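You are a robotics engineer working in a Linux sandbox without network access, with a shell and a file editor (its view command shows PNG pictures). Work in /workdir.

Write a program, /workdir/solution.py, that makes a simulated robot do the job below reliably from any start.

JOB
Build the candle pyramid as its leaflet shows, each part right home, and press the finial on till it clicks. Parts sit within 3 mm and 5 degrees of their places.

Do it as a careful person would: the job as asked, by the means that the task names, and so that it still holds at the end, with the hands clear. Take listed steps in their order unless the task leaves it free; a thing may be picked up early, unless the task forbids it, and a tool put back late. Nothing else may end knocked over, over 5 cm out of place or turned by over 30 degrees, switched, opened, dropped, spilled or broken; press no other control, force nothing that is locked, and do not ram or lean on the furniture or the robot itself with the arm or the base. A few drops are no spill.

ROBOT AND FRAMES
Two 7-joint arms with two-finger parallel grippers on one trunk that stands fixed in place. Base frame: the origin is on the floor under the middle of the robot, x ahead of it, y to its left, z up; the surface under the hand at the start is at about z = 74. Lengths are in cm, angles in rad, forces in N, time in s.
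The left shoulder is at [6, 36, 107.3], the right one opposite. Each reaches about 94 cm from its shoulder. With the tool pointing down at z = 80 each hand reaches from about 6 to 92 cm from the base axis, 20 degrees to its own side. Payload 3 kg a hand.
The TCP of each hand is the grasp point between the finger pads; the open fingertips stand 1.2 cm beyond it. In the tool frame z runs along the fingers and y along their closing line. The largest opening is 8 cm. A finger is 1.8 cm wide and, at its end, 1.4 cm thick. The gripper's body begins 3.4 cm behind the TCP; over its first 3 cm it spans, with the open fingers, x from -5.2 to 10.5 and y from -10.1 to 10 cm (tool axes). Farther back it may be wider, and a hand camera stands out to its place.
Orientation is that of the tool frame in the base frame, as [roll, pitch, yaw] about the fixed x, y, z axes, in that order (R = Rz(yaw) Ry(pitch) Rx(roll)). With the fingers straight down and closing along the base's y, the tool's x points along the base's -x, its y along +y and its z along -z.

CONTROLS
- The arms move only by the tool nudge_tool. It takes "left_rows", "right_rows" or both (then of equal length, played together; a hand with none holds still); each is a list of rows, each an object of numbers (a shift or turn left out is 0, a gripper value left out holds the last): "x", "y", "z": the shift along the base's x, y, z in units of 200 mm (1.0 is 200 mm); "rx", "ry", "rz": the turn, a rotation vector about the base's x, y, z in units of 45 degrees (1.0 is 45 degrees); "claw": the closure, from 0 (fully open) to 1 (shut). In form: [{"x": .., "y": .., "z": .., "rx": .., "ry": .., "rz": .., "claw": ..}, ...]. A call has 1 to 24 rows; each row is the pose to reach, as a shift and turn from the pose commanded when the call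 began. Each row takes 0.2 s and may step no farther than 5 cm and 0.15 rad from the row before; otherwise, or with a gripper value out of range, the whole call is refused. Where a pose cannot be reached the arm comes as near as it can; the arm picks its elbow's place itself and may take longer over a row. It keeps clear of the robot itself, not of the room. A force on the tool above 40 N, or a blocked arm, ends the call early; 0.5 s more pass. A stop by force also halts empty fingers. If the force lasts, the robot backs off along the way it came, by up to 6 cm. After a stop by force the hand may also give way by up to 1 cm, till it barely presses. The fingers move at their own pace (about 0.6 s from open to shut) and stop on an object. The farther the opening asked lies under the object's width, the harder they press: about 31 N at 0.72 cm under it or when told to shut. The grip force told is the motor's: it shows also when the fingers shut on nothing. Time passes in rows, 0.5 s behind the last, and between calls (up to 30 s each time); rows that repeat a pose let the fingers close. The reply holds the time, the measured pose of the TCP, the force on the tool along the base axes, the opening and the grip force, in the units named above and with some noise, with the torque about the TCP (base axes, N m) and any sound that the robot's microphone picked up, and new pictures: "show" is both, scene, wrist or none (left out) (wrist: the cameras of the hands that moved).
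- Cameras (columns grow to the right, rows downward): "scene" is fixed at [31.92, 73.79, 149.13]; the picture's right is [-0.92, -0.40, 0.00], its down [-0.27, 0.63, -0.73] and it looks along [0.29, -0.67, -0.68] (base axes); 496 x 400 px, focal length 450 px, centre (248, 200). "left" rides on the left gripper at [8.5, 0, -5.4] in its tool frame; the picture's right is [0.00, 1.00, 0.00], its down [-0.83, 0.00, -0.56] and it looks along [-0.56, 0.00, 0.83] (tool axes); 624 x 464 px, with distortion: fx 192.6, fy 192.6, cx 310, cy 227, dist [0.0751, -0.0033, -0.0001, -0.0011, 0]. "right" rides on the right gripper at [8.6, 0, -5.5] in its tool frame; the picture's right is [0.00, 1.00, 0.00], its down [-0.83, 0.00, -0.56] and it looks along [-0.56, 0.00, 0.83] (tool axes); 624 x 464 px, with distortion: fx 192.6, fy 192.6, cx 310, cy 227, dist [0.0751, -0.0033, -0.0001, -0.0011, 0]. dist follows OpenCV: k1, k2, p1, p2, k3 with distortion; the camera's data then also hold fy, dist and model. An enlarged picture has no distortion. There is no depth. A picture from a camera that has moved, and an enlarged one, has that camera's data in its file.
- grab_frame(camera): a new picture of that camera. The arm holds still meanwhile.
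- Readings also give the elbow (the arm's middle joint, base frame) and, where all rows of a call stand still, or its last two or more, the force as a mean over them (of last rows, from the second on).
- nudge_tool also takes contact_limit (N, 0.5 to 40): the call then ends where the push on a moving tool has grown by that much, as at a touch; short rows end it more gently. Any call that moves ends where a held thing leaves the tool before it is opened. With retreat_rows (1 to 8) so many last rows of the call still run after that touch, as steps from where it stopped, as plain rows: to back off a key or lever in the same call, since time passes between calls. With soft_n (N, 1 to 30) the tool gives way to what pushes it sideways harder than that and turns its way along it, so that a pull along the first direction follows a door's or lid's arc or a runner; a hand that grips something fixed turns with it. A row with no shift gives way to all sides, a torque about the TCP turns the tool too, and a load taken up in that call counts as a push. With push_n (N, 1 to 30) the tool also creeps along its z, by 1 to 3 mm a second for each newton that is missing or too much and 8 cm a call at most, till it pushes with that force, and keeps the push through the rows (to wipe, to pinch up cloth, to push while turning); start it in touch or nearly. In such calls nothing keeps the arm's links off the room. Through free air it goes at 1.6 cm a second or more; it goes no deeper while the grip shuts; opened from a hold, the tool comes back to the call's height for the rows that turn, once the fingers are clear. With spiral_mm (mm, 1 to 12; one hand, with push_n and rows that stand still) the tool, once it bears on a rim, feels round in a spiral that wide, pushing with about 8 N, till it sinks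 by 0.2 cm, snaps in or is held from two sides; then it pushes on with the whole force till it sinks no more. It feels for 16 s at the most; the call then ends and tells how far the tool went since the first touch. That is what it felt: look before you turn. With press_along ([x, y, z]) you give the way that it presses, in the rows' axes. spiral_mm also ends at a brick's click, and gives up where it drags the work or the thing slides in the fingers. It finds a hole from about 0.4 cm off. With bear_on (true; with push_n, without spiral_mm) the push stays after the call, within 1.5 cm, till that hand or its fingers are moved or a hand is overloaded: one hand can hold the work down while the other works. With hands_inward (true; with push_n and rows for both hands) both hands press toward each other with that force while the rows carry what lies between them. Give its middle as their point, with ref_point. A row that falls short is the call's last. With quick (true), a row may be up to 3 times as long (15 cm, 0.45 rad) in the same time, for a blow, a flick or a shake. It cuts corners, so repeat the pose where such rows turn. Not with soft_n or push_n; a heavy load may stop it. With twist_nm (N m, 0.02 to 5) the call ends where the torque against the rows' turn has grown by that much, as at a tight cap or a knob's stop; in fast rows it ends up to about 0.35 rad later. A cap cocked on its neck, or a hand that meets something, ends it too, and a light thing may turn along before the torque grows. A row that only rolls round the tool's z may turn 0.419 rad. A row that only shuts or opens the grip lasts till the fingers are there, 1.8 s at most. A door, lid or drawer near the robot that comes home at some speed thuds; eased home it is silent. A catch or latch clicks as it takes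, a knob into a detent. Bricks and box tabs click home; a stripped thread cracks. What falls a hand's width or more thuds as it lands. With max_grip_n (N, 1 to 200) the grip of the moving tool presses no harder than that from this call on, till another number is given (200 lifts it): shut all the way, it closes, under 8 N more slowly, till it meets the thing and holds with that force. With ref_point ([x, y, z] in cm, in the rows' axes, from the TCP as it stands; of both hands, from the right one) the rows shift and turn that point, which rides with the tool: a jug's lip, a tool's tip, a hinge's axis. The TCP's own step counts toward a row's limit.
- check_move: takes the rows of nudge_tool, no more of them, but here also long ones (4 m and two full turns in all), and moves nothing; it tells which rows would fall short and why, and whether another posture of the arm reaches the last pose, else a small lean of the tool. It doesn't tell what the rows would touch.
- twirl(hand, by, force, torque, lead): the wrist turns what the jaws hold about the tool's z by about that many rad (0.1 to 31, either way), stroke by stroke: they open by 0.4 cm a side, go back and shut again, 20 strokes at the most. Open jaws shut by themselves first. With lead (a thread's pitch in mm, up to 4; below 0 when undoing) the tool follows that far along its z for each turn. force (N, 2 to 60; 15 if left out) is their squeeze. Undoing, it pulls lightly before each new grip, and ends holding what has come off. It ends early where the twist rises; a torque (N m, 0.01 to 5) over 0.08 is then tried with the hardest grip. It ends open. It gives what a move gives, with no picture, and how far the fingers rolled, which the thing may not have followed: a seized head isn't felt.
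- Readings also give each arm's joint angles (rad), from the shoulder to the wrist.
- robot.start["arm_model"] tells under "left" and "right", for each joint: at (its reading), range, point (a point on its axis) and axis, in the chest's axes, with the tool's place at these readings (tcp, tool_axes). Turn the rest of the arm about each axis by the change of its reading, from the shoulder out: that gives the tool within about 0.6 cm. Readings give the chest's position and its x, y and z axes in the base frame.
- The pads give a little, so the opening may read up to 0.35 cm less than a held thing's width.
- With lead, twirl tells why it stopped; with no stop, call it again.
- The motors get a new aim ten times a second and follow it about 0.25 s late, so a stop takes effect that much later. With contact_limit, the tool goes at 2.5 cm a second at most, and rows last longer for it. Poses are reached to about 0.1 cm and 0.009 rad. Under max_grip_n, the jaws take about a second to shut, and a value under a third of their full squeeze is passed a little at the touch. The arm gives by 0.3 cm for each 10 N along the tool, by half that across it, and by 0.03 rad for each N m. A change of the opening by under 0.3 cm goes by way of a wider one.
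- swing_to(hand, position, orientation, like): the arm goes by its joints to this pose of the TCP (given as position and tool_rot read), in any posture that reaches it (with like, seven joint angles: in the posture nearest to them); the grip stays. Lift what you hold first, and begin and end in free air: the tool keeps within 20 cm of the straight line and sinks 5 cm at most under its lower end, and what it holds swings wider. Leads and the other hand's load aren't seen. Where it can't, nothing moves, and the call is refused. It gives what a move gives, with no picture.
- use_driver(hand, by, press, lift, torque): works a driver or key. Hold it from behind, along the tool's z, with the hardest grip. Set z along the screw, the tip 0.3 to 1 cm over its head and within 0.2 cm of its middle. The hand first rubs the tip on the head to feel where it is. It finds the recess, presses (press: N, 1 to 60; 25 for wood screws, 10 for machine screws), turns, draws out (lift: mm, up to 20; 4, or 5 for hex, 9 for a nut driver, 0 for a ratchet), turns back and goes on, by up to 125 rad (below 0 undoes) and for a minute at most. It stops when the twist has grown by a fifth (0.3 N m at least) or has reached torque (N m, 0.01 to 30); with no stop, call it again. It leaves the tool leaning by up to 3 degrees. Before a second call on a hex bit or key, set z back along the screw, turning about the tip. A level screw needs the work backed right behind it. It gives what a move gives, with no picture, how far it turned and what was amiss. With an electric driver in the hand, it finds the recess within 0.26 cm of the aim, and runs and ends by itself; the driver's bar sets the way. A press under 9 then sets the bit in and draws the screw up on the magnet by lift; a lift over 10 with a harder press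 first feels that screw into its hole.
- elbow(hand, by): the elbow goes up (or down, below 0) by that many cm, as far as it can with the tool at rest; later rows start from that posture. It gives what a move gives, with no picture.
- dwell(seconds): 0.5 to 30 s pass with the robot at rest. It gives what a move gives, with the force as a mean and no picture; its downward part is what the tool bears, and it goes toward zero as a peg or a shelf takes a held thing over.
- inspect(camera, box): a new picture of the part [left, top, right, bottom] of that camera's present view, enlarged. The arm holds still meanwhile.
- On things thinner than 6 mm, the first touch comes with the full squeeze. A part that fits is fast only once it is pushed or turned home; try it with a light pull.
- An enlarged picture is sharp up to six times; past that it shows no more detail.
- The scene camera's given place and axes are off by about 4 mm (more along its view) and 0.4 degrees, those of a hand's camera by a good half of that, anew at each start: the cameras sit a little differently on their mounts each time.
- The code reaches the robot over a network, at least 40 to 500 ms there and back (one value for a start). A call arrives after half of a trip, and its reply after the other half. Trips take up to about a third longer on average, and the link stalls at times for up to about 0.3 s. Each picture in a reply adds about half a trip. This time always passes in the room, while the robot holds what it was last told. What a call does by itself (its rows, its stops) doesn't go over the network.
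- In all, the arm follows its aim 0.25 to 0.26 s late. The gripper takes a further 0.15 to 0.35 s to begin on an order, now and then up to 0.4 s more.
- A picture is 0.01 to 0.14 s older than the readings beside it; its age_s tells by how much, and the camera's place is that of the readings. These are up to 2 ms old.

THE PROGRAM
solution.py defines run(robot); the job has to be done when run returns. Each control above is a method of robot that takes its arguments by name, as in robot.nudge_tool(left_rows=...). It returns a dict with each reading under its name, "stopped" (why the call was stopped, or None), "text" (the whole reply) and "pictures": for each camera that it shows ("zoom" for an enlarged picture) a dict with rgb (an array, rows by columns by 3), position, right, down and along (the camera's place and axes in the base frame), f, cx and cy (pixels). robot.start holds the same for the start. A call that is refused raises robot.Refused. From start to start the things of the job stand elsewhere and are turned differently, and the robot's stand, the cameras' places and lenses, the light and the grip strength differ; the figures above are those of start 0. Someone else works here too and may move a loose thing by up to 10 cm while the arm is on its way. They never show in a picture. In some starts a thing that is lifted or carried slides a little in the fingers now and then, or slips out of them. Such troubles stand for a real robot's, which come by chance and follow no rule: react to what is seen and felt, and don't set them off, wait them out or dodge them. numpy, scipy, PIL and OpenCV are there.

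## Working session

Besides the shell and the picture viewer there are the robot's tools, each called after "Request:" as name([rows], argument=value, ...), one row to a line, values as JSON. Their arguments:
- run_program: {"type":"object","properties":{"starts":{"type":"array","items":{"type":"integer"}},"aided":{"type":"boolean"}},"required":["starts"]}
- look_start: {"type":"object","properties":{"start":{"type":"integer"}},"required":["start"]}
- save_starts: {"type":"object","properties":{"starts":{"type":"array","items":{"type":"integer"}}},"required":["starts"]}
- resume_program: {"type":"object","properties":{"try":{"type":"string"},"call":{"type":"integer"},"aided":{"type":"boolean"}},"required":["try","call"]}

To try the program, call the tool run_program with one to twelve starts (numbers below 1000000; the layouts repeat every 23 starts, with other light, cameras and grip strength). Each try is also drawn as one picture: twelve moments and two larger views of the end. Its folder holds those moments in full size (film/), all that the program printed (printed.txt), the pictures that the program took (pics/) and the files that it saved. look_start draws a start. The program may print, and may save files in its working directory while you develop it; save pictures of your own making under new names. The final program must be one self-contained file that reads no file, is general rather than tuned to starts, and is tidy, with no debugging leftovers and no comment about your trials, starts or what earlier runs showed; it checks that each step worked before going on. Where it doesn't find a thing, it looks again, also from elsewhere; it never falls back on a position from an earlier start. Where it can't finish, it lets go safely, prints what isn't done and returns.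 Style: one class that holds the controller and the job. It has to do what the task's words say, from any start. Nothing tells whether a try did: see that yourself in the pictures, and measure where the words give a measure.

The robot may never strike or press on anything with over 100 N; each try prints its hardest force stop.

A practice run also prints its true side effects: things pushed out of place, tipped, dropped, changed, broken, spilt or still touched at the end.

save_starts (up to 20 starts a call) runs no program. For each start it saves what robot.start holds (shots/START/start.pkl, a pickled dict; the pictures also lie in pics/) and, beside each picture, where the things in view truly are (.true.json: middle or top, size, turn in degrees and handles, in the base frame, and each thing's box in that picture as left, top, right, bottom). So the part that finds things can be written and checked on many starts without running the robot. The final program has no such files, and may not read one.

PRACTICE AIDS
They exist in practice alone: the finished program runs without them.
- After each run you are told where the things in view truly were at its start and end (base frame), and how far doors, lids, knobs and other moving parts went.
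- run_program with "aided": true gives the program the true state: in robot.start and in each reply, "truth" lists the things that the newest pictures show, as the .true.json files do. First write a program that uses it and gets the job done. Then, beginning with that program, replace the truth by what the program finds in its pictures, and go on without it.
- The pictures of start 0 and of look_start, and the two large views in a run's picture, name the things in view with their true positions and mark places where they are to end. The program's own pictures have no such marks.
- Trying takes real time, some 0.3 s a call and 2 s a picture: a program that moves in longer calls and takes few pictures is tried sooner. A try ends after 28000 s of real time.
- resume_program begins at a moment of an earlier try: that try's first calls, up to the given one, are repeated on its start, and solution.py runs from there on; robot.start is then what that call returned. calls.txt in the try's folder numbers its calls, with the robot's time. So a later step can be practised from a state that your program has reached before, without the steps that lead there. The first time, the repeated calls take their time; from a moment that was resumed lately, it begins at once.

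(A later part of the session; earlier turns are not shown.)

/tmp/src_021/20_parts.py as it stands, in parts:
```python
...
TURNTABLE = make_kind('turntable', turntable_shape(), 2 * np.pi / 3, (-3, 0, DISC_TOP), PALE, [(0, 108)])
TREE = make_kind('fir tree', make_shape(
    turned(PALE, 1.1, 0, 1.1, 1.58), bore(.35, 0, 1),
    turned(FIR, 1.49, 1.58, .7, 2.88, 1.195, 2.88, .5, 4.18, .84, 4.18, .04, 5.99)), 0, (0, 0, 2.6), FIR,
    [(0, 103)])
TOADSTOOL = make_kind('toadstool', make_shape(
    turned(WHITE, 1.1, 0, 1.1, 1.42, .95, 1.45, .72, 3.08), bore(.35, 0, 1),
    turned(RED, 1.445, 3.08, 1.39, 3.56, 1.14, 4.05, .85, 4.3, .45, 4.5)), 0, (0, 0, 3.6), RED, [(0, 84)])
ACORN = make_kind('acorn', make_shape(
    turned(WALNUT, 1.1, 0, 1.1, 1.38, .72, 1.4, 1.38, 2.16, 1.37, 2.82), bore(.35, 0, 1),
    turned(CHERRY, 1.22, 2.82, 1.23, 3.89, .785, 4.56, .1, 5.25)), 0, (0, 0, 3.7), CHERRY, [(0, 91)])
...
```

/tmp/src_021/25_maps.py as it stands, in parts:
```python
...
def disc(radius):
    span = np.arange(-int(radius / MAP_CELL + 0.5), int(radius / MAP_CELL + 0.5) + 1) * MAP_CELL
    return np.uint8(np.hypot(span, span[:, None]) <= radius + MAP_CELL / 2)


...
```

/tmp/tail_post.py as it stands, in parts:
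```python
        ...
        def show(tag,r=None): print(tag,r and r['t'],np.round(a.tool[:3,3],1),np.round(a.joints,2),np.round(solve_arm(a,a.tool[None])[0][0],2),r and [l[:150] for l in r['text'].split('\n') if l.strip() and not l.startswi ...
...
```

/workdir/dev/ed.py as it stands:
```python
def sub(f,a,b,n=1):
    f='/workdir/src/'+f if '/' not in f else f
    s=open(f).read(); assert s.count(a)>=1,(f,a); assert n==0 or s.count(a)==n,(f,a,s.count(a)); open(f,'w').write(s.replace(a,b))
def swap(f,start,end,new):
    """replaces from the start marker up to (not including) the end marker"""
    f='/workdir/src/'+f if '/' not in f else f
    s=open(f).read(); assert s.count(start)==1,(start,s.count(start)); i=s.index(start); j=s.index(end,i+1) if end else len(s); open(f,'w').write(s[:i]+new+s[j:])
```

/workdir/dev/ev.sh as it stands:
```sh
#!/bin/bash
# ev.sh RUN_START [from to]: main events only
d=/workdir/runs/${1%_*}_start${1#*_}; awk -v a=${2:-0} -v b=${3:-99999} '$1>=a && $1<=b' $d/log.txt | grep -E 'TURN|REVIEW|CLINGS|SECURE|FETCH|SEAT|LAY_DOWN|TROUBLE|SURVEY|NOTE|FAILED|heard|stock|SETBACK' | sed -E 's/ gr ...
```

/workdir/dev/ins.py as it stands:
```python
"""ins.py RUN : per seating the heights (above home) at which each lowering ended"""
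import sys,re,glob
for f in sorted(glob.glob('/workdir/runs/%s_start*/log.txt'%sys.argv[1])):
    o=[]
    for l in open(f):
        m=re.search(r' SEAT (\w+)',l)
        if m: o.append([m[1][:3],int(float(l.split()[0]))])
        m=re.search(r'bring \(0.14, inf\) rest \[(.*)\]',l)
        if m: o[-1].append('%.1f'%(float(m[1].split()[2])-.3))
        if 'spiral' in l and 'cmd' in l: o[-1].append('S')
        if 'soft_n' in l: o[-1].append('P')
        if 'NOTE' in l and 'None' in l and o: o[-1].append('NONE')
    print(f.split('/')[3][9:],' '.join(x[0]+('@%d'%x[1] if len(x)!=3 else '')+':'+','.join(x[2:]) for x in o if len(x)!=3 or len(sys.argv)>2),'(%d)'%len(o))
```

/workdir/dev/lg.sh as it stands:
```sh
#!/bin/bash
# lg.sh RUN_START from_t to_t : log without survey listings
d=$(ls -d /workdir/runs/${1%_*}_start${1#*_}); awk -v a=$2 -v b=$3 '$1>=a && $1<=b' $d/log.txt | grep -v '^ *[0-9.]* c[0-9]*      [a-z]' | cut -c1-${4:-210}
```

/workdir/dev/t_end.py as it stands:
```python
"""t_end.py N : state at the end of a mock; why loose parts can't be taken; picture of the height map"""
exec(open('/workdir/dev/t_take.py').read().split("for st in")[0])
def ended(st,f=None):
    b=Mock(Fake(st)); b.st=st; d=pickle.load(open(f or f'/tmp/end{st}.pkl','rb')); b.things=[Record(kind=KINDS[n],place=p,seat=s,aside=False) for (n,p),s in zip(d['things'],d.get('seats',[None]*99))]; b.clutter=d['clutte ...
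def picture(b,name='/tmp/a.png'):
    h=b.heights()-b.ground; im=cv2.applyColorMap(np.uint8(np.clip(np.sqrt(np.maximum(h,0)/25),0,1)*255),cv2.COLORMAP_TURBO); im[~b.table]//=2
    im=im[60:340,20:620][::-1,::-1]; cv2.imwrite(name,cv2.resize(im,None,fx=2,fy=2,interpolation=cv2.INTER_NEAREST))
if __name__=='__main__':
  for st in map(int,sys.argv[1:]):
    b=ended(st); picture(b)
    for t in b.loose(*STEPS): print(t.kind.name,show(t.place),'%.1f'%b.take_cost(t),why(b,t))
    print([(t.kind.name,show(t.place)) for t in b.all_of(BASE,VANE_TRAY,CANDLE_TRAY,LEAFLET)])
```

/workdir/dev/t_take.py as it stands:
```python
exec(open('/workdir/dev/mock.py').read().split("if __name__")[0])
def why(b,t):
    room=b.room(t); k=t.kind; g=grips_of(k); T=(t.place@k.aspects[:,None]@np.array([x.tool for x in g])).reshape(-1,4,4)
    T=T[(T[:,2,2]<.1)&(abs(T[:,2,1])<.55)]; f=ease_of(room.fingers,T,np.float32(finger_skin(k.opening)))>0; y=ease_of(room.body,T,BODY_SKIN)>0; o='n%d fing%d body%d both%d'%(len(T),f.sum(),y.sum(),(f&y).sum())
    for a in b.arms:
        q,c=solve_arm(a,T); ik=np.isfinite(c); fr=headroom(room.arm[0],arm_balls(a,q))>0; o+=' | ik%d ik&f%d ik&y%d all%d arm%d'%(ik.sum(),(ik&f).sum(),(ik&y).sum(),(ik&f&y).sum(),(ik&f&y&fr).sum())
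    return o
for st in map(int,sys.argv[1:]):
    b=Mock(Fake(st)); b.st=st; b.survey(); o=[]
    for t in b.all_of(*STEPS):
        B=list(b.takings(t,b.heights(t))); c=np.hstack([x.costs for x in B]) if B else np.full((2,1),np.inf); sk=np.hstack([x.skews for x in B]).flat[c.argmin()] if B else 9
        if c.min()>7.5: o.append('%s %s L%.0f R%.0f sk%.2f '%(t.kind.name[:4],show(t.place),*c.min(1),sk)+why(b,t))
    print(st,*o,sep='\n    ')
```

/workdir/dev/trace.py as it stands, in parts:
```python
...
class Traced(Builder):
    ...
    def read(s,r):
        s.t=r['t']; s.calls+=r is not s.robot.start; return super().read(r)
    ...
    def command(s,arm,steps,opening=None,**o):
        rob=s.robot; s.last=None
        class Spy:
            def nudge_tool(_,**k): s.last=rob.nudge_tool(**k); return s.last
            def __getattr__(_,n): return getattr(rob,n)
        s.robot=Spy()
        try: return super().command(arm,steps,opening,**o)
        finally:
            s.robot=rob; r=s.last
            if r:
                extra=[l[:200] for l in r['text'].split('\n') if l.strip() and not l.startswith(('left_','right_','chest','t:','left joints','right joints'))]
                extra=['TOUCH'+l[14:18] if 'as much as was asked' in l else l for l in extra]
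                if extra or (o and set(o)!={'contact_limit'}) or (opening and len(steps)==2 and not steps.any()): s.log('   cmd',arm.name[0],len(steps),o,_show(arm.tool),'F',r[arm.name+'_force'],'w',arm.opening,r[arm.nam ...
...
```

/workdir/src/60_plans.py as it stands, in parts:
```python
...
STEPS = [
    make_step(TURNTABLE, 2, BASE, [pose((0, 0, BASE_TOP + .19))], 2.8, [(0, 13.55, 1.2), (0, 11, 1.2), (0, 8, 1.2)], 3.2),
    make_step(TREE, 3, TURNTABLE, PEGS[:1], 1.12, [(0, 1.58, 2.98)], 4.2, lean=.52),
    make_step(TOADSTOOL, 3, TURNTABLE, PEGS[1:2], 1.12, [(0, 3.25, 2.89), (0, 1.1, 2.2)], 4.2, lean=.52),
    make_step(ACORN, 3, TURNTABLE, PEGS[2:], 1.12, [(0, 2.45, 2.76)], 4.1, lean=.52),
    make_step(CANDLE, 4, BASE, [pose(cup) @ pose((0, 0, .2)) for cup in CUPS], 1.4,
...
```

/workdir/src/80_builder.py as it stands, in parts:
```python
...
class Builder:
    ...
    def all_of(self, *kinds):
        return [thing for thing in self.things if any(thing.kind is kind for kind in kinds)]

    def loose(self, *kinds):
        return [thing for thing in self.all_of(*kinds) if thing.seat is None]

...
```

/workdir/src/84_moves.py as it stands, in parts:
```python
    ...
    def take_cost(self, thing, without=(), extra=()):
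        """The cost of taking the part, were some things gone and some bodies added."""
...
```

```bash
cd /workdir && python - <<'E'
exec(open('/workdir/dev/ed.py').read())
sub('/workdir/dev/trace.py',"'left joints','right joints'","'left joints','right joints','stops so far'")
E
sed -i 's/stops so far: 1, the hardest at 40 N//' runs/024_start8[09]/log.txt; dev/lg.sh 024_80 85 123 190 | grep -v "^.*cmd.*[0-9] *$" | tail -16; echo; n=$(grep -n "passed its limit" runs/024_start89/log.txt | head -1 | cut -d: -f1); sed -n "$((n-8)),$((n+2))p" runs/024_start89/log.txt | cut -c1-190
```

```text
  93.9 c36    travel right (86.01 0.71 83.02 | 163.8 -30.6 43.9) [ 0.4  1.3  0.1  0.9 -0.4  0.4 -3.1] planned [ 0.5  1.3 -0.1  0.9 -0.1  0.4 -3.2]
  93.9 c37   fit#25 vane loose OK ['0.73/0.80'] [0.8] sh 1.0 d [ 0.04 -0.03 -0.02] [0.7 0.9 0.3] (87.76 2.40 75.12 | -37.3 7.2 -143.0)
  97.2 c40   fit#26 vane loose OK ['0.70/0.76'] [0.76] sh 1.2 d [-0.01  0.02  0.05] [-0.6 -0.8 -0.1] (87.75 2.42 75.17 | -36.3 7.4 -143.0)
 103.9 c45   fit#27 vane held OK ['0.11/0.16', '0.25/0.30', '0.39/0.45', '0.26/0.29', '0.24/0.27'] [0.16] sh 0.5 d [ 0.26 -0.3  -0.53] [-37.4 -24.9  -4.1] (87.79 2.20 78.33 | -31.3 4.2 -142.
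 103.9 c45 LAY_DOWN vane right cost 11.0 seat None aside grip (2.40 -0.65 1.03 | 131.5 -19.4 -161.0) skew 0.00 asp | 0.0 0.0 0.0) goal (73.61 -40.87 76.15 | -41.0 8.0 135.0) cpu 53
 115.0 c47    straighten right 0.1 [ 0.7  0.8 -0.7  2.  -0.3  0.2 -1.8] [ 0.3  0.7 -0.4  1.9 -0.9  0.3 -1.4]
 115.0 c47    travel right (71.70 -39.29 80.12 | 175.8 -35.0 -44.5) [ 0.3  0.7 -0.4  1.9 -0.9  0.3 -1.4] planned [ 0.3  0.7 -0.3  1.9 -1.   0.3 -1.3]
 116.4 c48    bring () rest [0.05 0.03 0.02] 0.3 deg
 119.1 c49    cmd r 13 {'contact_limit': 5} (71.71 -38.96 77.30 | 176.2 -34.2 -44.7) F [1.8, 0.0, 5.8] w 1.11 25.5  stopped in row 10 (right hand): the force on the tool passed its limit at 
 119.1 c49    bring (0.2,) rest [0.02 0.25 1.26] 1.0 deg
 120.5 c51   CLINGS vane

  68.0 c31      finial None (53.42 -34.81 74.87 | -0.8 0.7 24.9)
  68.0 c31      leaflet None (84.90 -28.20 74.01 | -0.0 0.0 6.7)
  68.0 c31     cal (0.02 -0.09 0.28 | 0.1 0.2 -0.1) [0. 0. 0.] [-0.08  0.08  0.03]
  68.0 c31     cal (-0.10 0.36 0.29 | -0.1 -0.0 0.0) [-0.07  0.04  0.03] [ 0.   -0.04  0.05]
  68.0 c31 FETCH vane right cost 32.2 seat None aside grip (1.92 0.00 1.45 | 180.0 -38.0 -0.0) skew -0.45 asp | 30.0 0.0 0.0) goal (72.29 -41.53 75.15 | -16.0 8.0 -135.0) cpu 46
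  89.5 c32    travel right (82.85 4.46 89.78 | 172.7 -29.9 34.4) [ 0.4  1.1  0.1  1.  -0.3  0.5 -3.1] planned [ 0.5  1.1 -0.   1.1 -0.1  0.5 -3.1]
  89.5 c33   fit#24 vane loose OK ['0.86/0.88'] [0.88] sh 1.6 d [0.04 0.   0.12] [ 0.4  1.3 -0.5] (82.04 2.43 75.30 | -35.0 8.2 55.1)
  95.4 c36   fit#25 vane loose OK ['0.81/0.83'] [0.83] sh 1.6 d [-0.04  0.01  0.03] [ 0.   0.5 -0. ] (82.00 2.44 75.34 | -34.6 8.5 55.2)
 101.0 c39    cmd r 2 {} (82.90 4.37 76.94 | 175.0 -29.9 32.5) F [-2.6, -1.5, 5.9] w 1.14 25.0  stopped in row 2 (right hand): the force on the tool passed its limit at 40 N (the readings ar
 102.8 c40    cmd r 6 {} (82.79 4.28 80.13 | 175.1 -29.8 32.5) F [1.4, 0.1, -0.4] w 1.13 29.2 
 102.8 c41   fit#26 vane held OK ['0.70/0.75'] [0.75] sh 1.3 d [0.24 0.18 0.23] [-0.2 -2.6 -0.3] (81.28 3.30 78.65 | -5.7 5.9 28.9)
```

```bash
cd /workdir && export OMP_NUM_THREADS=1 && sed -i 's/^if __name__==.__main__.:\n  for st in map(int,sys.argv\[1:\]):\n    b=ended/X/' dev/t_end.py && cat > dev/e.py <<'E'
exec(open('/workdir/dev/t_end.py').read().rsplit("if __name__",1)[0])
E
cat > /tmp/t.py <<'E'
exec(open('/workdir/dev/e.py').read())
import glob
def trimmed(c,g,h): return np.maximum(cv2.erode(c,disc(h*.5))-h,g)
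for st,f,kind in [(6,'dev/lay6.pkl',TOADSTOOL),(6,'dev/lay6.pkl',TREE),(6,'runs/021_start52/lay3.pkl',TOADSTOOL),(6,'runs/021_start52/lay3.pkl',TREE),(18,'dev/lay18.pkl',TREE),(18,'runs/021_start64/lay3.pkl',TREE),(7,'runs/024_start76/lay2.pkl',TREE)]:
    b=ended(st,f); v=b.all_of(kind)[0]; b.things=[t for t in b.things if t is v or t.kind not in (TURNTABLE,ACORN,TREE,TOADSTOOL)]; c=b.clutter; o=[]
    for h in 0,1,2,3,4,6:
        b.clutter=np.float32(trimmed(c,b.ground,h)); o.append('%.0f/%.0f'%(b.take_cost(v),b.take_cost(v,b.loose(*STEPS))))
    print(f,kind.name,show(v.place),*o)
b.clutter=c; picture(b)
E
python /tmp/t.py; for s in 69 71 72 73 74 76 80 81 86 89; do cp runs/024_start$s/lay1.pkl dev/lay$((s%23)).pkl; done; ls runs/024_start*/lay2.pkl | wc -l; grep -h "stock#.*missing \[.\+\]" runs/024_start*/log.txt | head
```

```text
dev/lay6.pkl toadstool (90.82 54.50 74.10 | -7.4 1.3 -47.7) inf/8 inf/5 inf/5 13/5 5/5 2/2
dev/lay6.pkl fir tree (72.19 60.62 74.11 | -0.5 -0.4 -16.4) inf/inf inf/4 5/2 5/2 3/1 0/0
runs/021_start52/lay3.pkl toadstool (91.26 54.75 74.09 | -0.1 -0.2 -53.4) inf/inf inf/7 inf/4 8/4 2/2 1/1
runs/021_start52/lay3.pkl fir tree (72.18 60.58 74.04 | -1.8 -0.2 -16.4) inf/inf 5/5 5/2 2/2 1/1 0/0
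dev/lay18.pkl fir tree (50.07 53.45 75.89 | -175.0 73.3 -91.3) 6/6 3/3 5/5 2/2 2/2 2/2
runs/021_start64/lay3.pkl fir tree (50.05 53.41 75.95 | -175.6 72.7 -91.8) 6/6 3/3 5/5 2/2 2/2 2/2
runs/024_start76/lay2.pkl fir tree (62.25 49.50 75.51 | 109.1 83.0 -135.2) inf/inf inf/inf inf/inf 5/5 2/2 2/2
7
  21.3 c16 stock#0 missing ['leaflet']
  18.3 c16 stock#0 missing ['leaflet']
```

View /tmp/a.png

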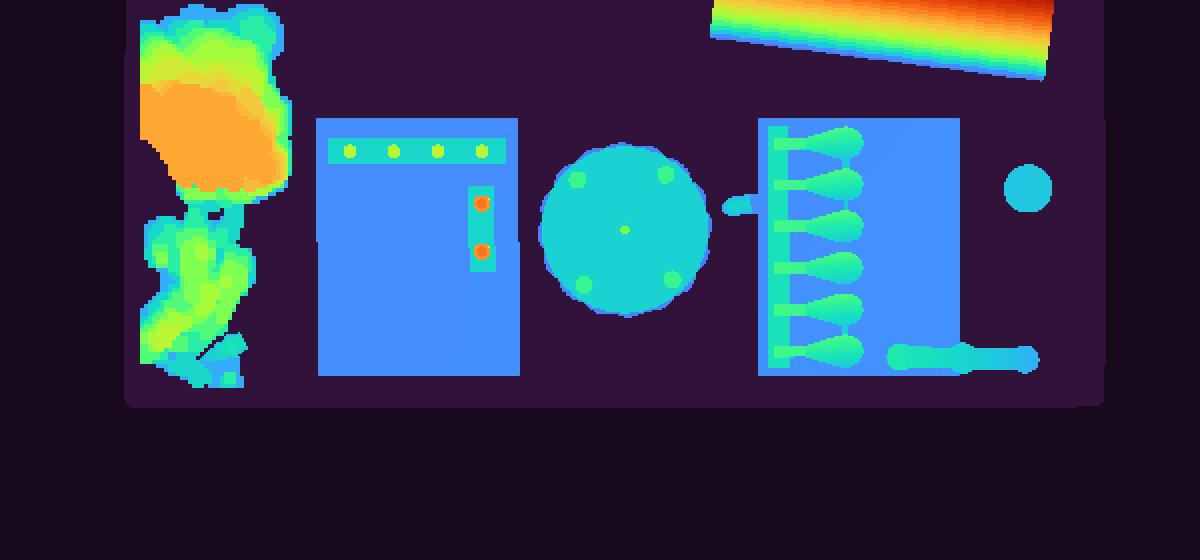

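```bash
cd /workdir && grep -E "base (loose|None)" runs/024_start81/log.txt | sed -E 's/\[.*\] sh/sh/' | cut -c1-150 | head; dev/ev.sh 024_81 | sed -n 5,16p | cut -c1-110; grep -c "fell short" runs/024_start*/log.txt | tr '\n' ' '; python dev/ins.py 024 | tail -15 | cut -c1-200
```

```text
  69.6 c27   fit#1 base loose OK sh 4.7 d [ 0. -0. -0.] [-0.  0.  0.] (72.84 13.04 74.02 | -0.0 0.0 -0.0)
  81.9 c31      base None (72.84 13.04 74.02 | -0.0 0.0 -0.0)
 175.6 c68   fit#33 base loose OK sh 1.3 d [-1.07  0.33  0.02] [-1.000e-01 -0.000e+00 -1.784e+02] (71.78 13.37 74.04 | -0.0 -0.0 -178.4)
 179.4 c73   fit#35 base loose OK sh 1.4 d [ 0.01 -0.01  0.01] [-0. -0. -0.] (71.79 13.36 74.05 | 0.0 -0.0 -178.4)
 184.4 c77   fit#36 base loose OK sh 0.8 d [-0.01  0.    0.01] [ 0. -0. -0.] (71.77 13.36 74.06 | -0.0 0.0 -178.4)
 198.4 c85   fit#38 base loose OK sh 1.1 d [ 0.    0.01 -0.01] [-0.  0. -0.] (71.77 13.37 74.05 | -0.0 -0.0 -178.4)
 264.8 c119   fit#42 base loose OK sh 3.8 d [ 0.02 -0.03 -0.01] [ 0.1  0.  -0. ] (71.79 13.34 74.04 | -0.1 -0.0 -178.4)
 304.8 c133      base None (71.79 13.34 74.04 | -0.1 -0.0 -178.4)
  81.9 FETCH vane left cost 35.1 seat None aside goal (63.96 -22.22 76.07 | -16.0 8.0 45.0)
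 120.3 LAY_DOWN vane left cost 8.5 seat None aside goal (63.82 -18.98 75.66 | -80.0 -6.0 0.0)
 138.1 FETCH turntable left cost 0.0 seat 0  goal (72.85 13.04 76.40 | -0.0 -0.0 -105.0)
 164.5 SEAT turntable left cost 0.0 seat 0  goal (72.85 13.04 76.40 | 0.0 -0.0 -165.0)
 175.6 SEAT turntable left cost 0.0 seat 0  goal (71.78 13.37 76.42 | -0.0 -0.0 -163.4)
 198.4   NOTE turntable 0 off [-0.    0.01  0.03] 0.0 deg
 198.4 FETCH fir tree left cost 3.5 seat 0  goal (67.94 12.22 77.20 | 0.0 0.0 31.7)
 223.3   SECURE fir tree 1.8
 224.7   SECURE held 1.41
 224.7 TROUBLE ('the left arm was stopped on its way')
 224.7 SETBACK ('the left arm was stopped on its way')
 226.0   SECURE fir tree 1.23
runs/024_start69/log.txt:0 runs/024_start71/log.txt:0 runs/024_start72/log.txt:0 runs/024_start73/log.txt:0 runs/024_start74/log.txt:0 runs/024_start76/log.txt:0 runs/024_start80/log.txt:0 runs/024_start81/log.txt:0 runs/024_start86/log.txt:0 runs/024_start89/log.txt:0 69 tur@174:2.8,-0.0 can@587:1.5,0.1 bri@740:3.3,3.3,0.1 van@1131:1.2,-0.1 (19)
71  (2)
72 fir@226: fir@408:1.2,0.2 can@656:1.4,0.0 van@1251:1.1,-0.0 van@1391:-0.0,NONE (20)
73 toa@368:1.1,-0.0 bri@851:1.4,-0.0 van@968:1.2,0.0 van@1060:-0.0,NONE van@1224:1.2,-0.1 (19)
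74 fir@685: can@742:1.4,0.0 can@841:1.3,1.4,0.3 can@987:1.5,1.4,1.5,0.1 pil@1094:1.5,0.1 hub@1196:2.9,0.0 van@1544: van@1568:1.2,1.3,0.0 (21)
76  (3)
80  (3)
81 tur@164: (2)
86 van@694:1.3,0.1 (19)
89 tur@139:2.8,2.8,0.0 (4)
```

```bash
cd /workdir && dev/lg.sh 024_81 81.9 176 175 | grep -v "^ *81.9 c31  " | sed -E "s/\{'contact_limit': 5\}//; s/ planned.*//" | head -28
```

```text
  81.9 c31 FETCH vane left cost 35.1 seat None aside grip (1.92 0.00 1.45 | 180.0 -38.0 -0.0) skew -0.85 asp | 40.0 0.0 0.0) goal (63.96 -22.22 76.07 | -16.0 8.0 45.0) cpu 44
 102.0 c33    straighten right 28.3 [ 0.5 -0.5 -0.6  2.5 -0.3  1.1  0.1] [-0.1 -0.4 -0.1  2.5 -0.   1.  -0.1]
 102.0 c33    travel right (45.88 -41.97 105.99 | 179.8 0.1 -179.7) [-0.1 -0.4 -0.1  2.5 -0.   1.  -0.1]
 108.0 c34    travel left (86.06 13.08 83.34 | -176.5 -30.3 17.0) [ 0.3  1.1 -0.1  1.1 -0.5  0.6 -2.1]
 108.0 c34    travel left (86.06 13.08 83.34 | -176.5 -30.3 17.0) [ 0.3  1.1 -0.1  1.1 -0.5  0.6 -2.1]
 108.0 c35   fit#25 vane loose OK ['0.82/0.85'] [0.85] sh 1.5 d [ 0.01 -0.04  0.04] [-0.3  0.   0.2] (85.69 11.01 75.30 | -37.2 8.1 68.0)
 112.0 c38   fit#26 vane loose OK ['0.82/0.84'] [0.84] sh 1.5 d [0.04 0.01 0.  ] [-0.   0.1  0. ] (85.72 11.02 75.30 | -37.1 8.2 68.0)
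 118.4 c41    cmd l 2 {} (86.29 13.06 76.69 | -176.8 -30.0 17.2) F [0.8, 0.5, 4.2] w 1.12 20.6
 120.3 c43   fit#27 vane held OK ['0.24/0.31', '0.44/0.48', '0.42/0.48', '0.42/0.47'] [0.31] sh 1.3 d [ 0.01 -0.66  0.42] [-83.9 -31.3  11.3] (84.17 11.82 78.79 | -87.3 6.0 19
 120.3 c43 LAY_DOWN vane left cost 8.5 seat None aside grip (2.21 -1.30 0.59 | -90.0 0.4 -35.9) skew 0.00 asp | 0.0 0.0 0.0) goal (63.82 -18.98 75.66 | -80.0 -6.0 0.0) cpu 49
 128.8 c44    travel left (65.96 -18.56 80.38 | -166.0 -41.1 -8.3) [ 1.   1.1 -0.2  1.2 -0.8  0.7 -1.7]
 130.4 c45    bring () rest [-0.01  0.02  0.04] 0.4 deg
 132.9 c46    cmd l 13  (65.88 -18.64 77.53 | -166.0 -41.1 -8.3) F [0.7, -1.0, 0.7] w 1.11 19.7 TOUCH 9 (
 132.9 c46    bring (0.2,) rest [ 0.01 -0.02  1.26] 0.4 deg
 134.5 c47    cmd l 2 {} (65.88 -18.64 77.52 | -166.0 -41.1 -8.3) F [0.2, 1.3, 0.0] w 2.28 0.0
 138.1 c50   fit#28 vane loose OK ['0.16/0.19', '0.55/0.59'] [0.19] sh 0.9 d [-0.01 -0.71  2.99] [32.9 22.9 -4.6] (63.80 -19.69 78.65 | -47.4 17.9 -1.2)
 138.1 c50 FETCH turntable left cost 0.0 seat 0  grip (-0.00 0.00 13.90 | 180.0 0.0 180.0) skew 0.00 asp | 0.0 0.0 -135.0) goal (72.85 13.04 76.40 | -0.0 -0.0 -105.0) cpu 52
 151.9 c53    straighten left 2.0 [ 0.3  0.7 -0.7  1.5  0.4  1.1  0.4] [-0.1  0.6 -0.   1.5  0.   1.1  0.6]
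 151.9 c53    travel left (75.55 47.75 97.61 | 179.9 -0.2 -135.0) [-0.1  0.6 -0.   1.5  0.   1.1  0.6]
 151.9 c54   fit#29 turntable loose OK ['0.67/0.69'] [0.69] sh 1.3 d [ 0.02  0.02 -0.05] [-0.   0.1 -0.1] (75.56 47.57 74.86 | 0.1 -0.1 179.8)
 156.8 c57   fit#30 turntable loose OK ['0.66/0.67'] [0.67] sh 1.3 d [-0.03 -0.01  0.03] [-0.2  0.2  0.2] (75.53 47.56 74.89 | 0.2 -0.3 180.0)
 162.5 c60    cmd l 2 {} (75.60 47.59 88.80 | 180.0 -0.4 -135.0) F [-0.1, -0.5, 1.2] w 1.13 17.3
 164.5 c62   fit#31 turntable held OK ['0.64/0.67'] [0.67] sh 1.3 d [0.   0.04 0.04] [ 0.2 -0.1 -0.1] (75.50 47.59 78.32 | 0.0 -0.2 179.9)
 164.5 c62 SEAT turntable left cost 0.0 seat 0  grip (-0.02 -0.01 13.88 | -179.9 -0.2 45.1) skew 0.00 asp | 0.0 0.0 0.0) goal (72.85 13.04 76.40 | 0.0 -0.0 -165.0) cpu 53
 170.9 c63    travel left (72.85 13.02 96.58 | -179.9 -0.3 -120.2) [ 0.2  0.6  0.1  1.5 -0.1  1.1  1.4]
 175.6 c64    travel right (85.98 -6.93 94.39 | 179.7 50.1 -96.3) [ 0.1  1.1  0.3  0.8  0.7  1.1 -1.6]
 175.6 c64    post right True [ 12. -30.  12.] [ 0.1  1.1  0.3  0.8  0.7  1.1 -1.6]
 175.6 c66   fit#32 turntable held OK ['0.69/0.72'] [0.69 0.76] sh 1.9 d [-0.04 -0.02  0.09] [ 0.2 -0.   0.1] (72.85 12.96 82.77 | -0.0 0.1 -165.2)
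```

```bash
cd /workdir && python - <<'E'
import cv2,glob,numpy as np
fs=sorted(glob.glob('runs/024_start81/film/*.png')); print([f.split('/')[-1] for f in fs])
ims=[cv2.imread(f) for f in fs[2:6]]; print(ims[0].shape)
cv2.imwrite('/tmp/a.png',np.vstack([np.hstack(ims[:2]),np.hstack(ims[2:])]))
E
```

```text
['00_0s.png', '01_17s.png', '02_49s.png', '03_70s.png', '04_108s.png', '05_129s.png', '06_157s.png', '07_180s.png', '08_220s.png', '09_262s.png', '10_300s.png', '11_343s.png']
(400, 640, 3)
```

View /tmp/a.png

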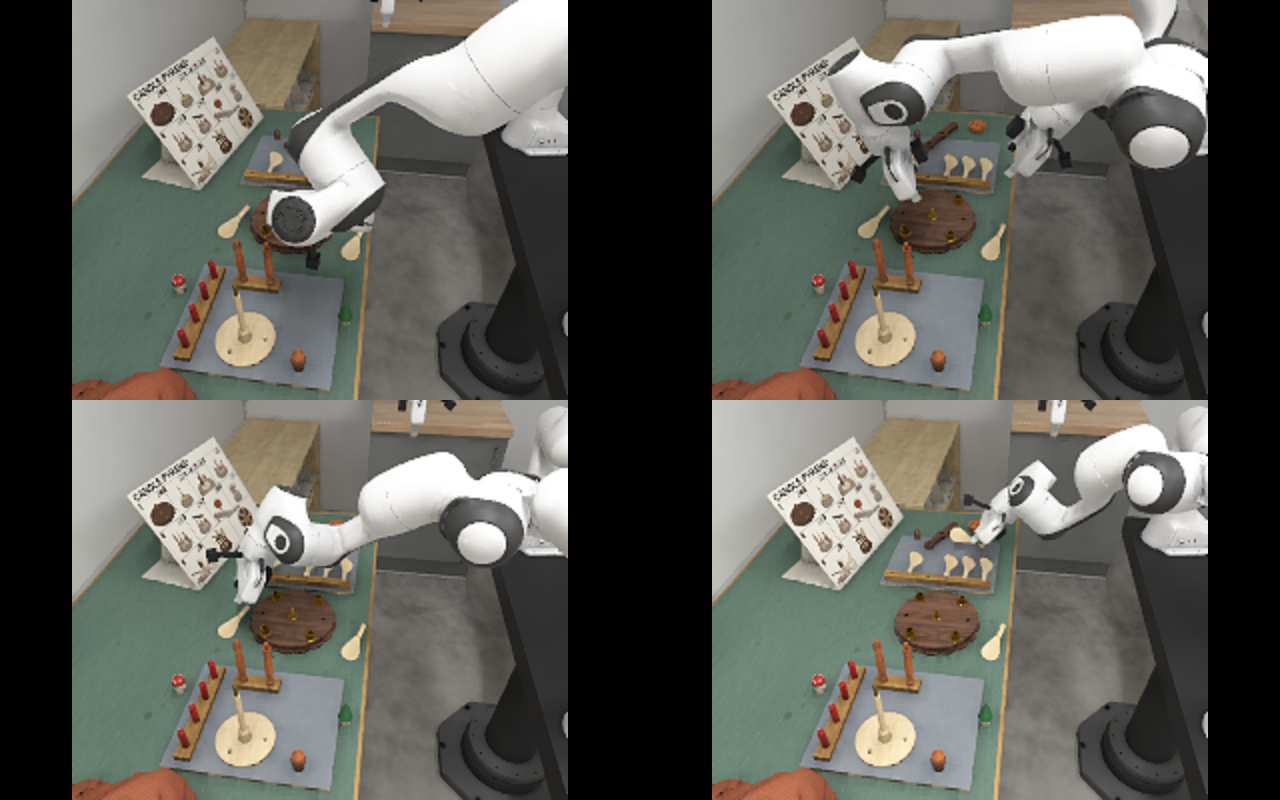

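```bash
cd /workdir && export OMP_NUM_THREADS=1 && cat dev/rp.py; grep -h -A12 "FETCH vane" runs/024_start*/log.txt | grep "vane held" | awk '{print}' | sed -E 's/ sh .*//' | awk -F"'" '{ if (NF>3) print }' | cut -c1-130 | head -20; python dev/rp.py 024_81 26 27 28
```

```text
exec(open('/workdir/dev/load.py').read())
KINDS={k.name:k for k in [BASE,VANE_TRAY,CANDLE_TRAY,LEAFLET]+STEPS}
def rundir(r): return r if '/' in r else sorted(glob.glob('/workdir/runs/*_start%s'%r if '_' not in r else '/workdir/runs/%s_start%s'%tuple(r.split('_'))))[-1]
def records(r):
    f=open(rundir(r)+'/fits.pkl','rb'); o=[]
    while True:
        try: o.append(pickle.load(f))
        except Exception: return o
_st=pickle.load(open('/workdir/shots/0/start.pkl','rb'))
def restore(r,d):
    """builder + views as they were at record d"""
    b=Builder(Record(start=_st)); pics=sorted(glob.glob(rundir(r)+'/pics/*_zoom.png'),key=lambda p:int(os.path.basename(p).split('_')[0]))
    b.things=[Record(kind=KINDS[n],place=p,seat=s,aside=False) for n,p,s in d['things']]; b.ground=d['ground']
    for a,x in zip(b.arms,d['arms']):
        vars(a).update({k:x[k] for k in('tool','opening','joints','tone','correction','shift','bias')}); a.load=b.things[x['load'][0]] if x['load'] else None
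        a.grip=x['grip'] and Record(tool=x['grip'][0],width=x['grip'][1],cost=0)
    vs=[Record(arm=b.arms[v['arm']=='right'],reading=v['reading'],given=v['given'],place=v['place'],f=v['f'],centre=v['centre'],codes=None,ridges=None,surface=None,index=v['index'],
        image=cv2.GaussianBlur(cv2.imread(pics[v['index']])[:,:,::-1].copy(),(0,0),.8),hands=[((FINGER,PALM,FITTINGS)[k],p) for k,p in v['hands']]) for v in d['views']]
    mark_known(vs,[]); l=sorted(glob.glob(rundir(r)+'/lay*.pkl'))
    if l: x=pickle.load(open(l[0],'rb')); b.clutter=x['clutter']; b.table=x['table']
    return b,vs
if __name__=='__main__':
    r=sys.argv[1]; R=records(r); ims=[]
    for n in map(int,sys.argv[2:]):
        d=R[n]; b,vs=restore(r,d); t=b.things[d['thing']]; old=t.place; ok=b.refit(t,vs,d['about']); print(n,t.kind.name,ok,show(old),show(t.place))
        if len(vs)>3: vs=sorted(vs,key=lambda v:-v.f/pixels_of(v,old[:3,3])[1]*in_picture(v,pixels_of(v,old[:3,3])[0]))[:2]
        for v in vs:
            im=draw(v,[(t.kind.shape,old)],1,b.bodies(t),(0,0,255)); im=draw(v,[(t.kind.shape,t.place)],1,b.bodies(t),(255,255,0),im); cv2.putText(im,'%d %s'%(n,t.kind.name),(3,20),0,.7,(0,255,255),2); ims.append(im)
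    sheet(ims,min(4,len(ims)) if len(ims)>6 else min(3,len(ims)),w=468 if len(ims)>6 else 624)
 105.2 c44   fit#27 vane held OK ['0.33/0.35', '0.16/0.21', '0.23/0.27', '0.64/0.68'] [0.35]
1274.7 c655   fit#208 vane held OK ['0.28/0.34', '0.10/0.17', '0.14/0.22', '0.60/0.67'] [0.34]
 103.9 c45   fit#27 vane held OK ['0.11/0.16', '0.25/0.30', '0.39/0.45', '0.26/0.29', '0.24/0.27'] [0.16]
 120.3 c43   fit#27 vane held OK ['0.24/0.31', '0.44/0.48', '0.42/0.48', '0.42/0.47'] [0.31]
26 vane True (85.69 11.01 75.30 | -37.2 8.1 68.0) (85.72 11.02 75.30 | -37.1 8.2 68.0)
27 vane True (84.17 12.49 78.37 | 2.9 8.1 19.2) (84.17 11.82 78.79 | -87.3 6.0 19.5)
28 vane True (63.82 -18.98 75.66 | -80.0 -6.0 0.0) (63.80 -19.69 78.65 | -47.4 17.9 -1.2)
```

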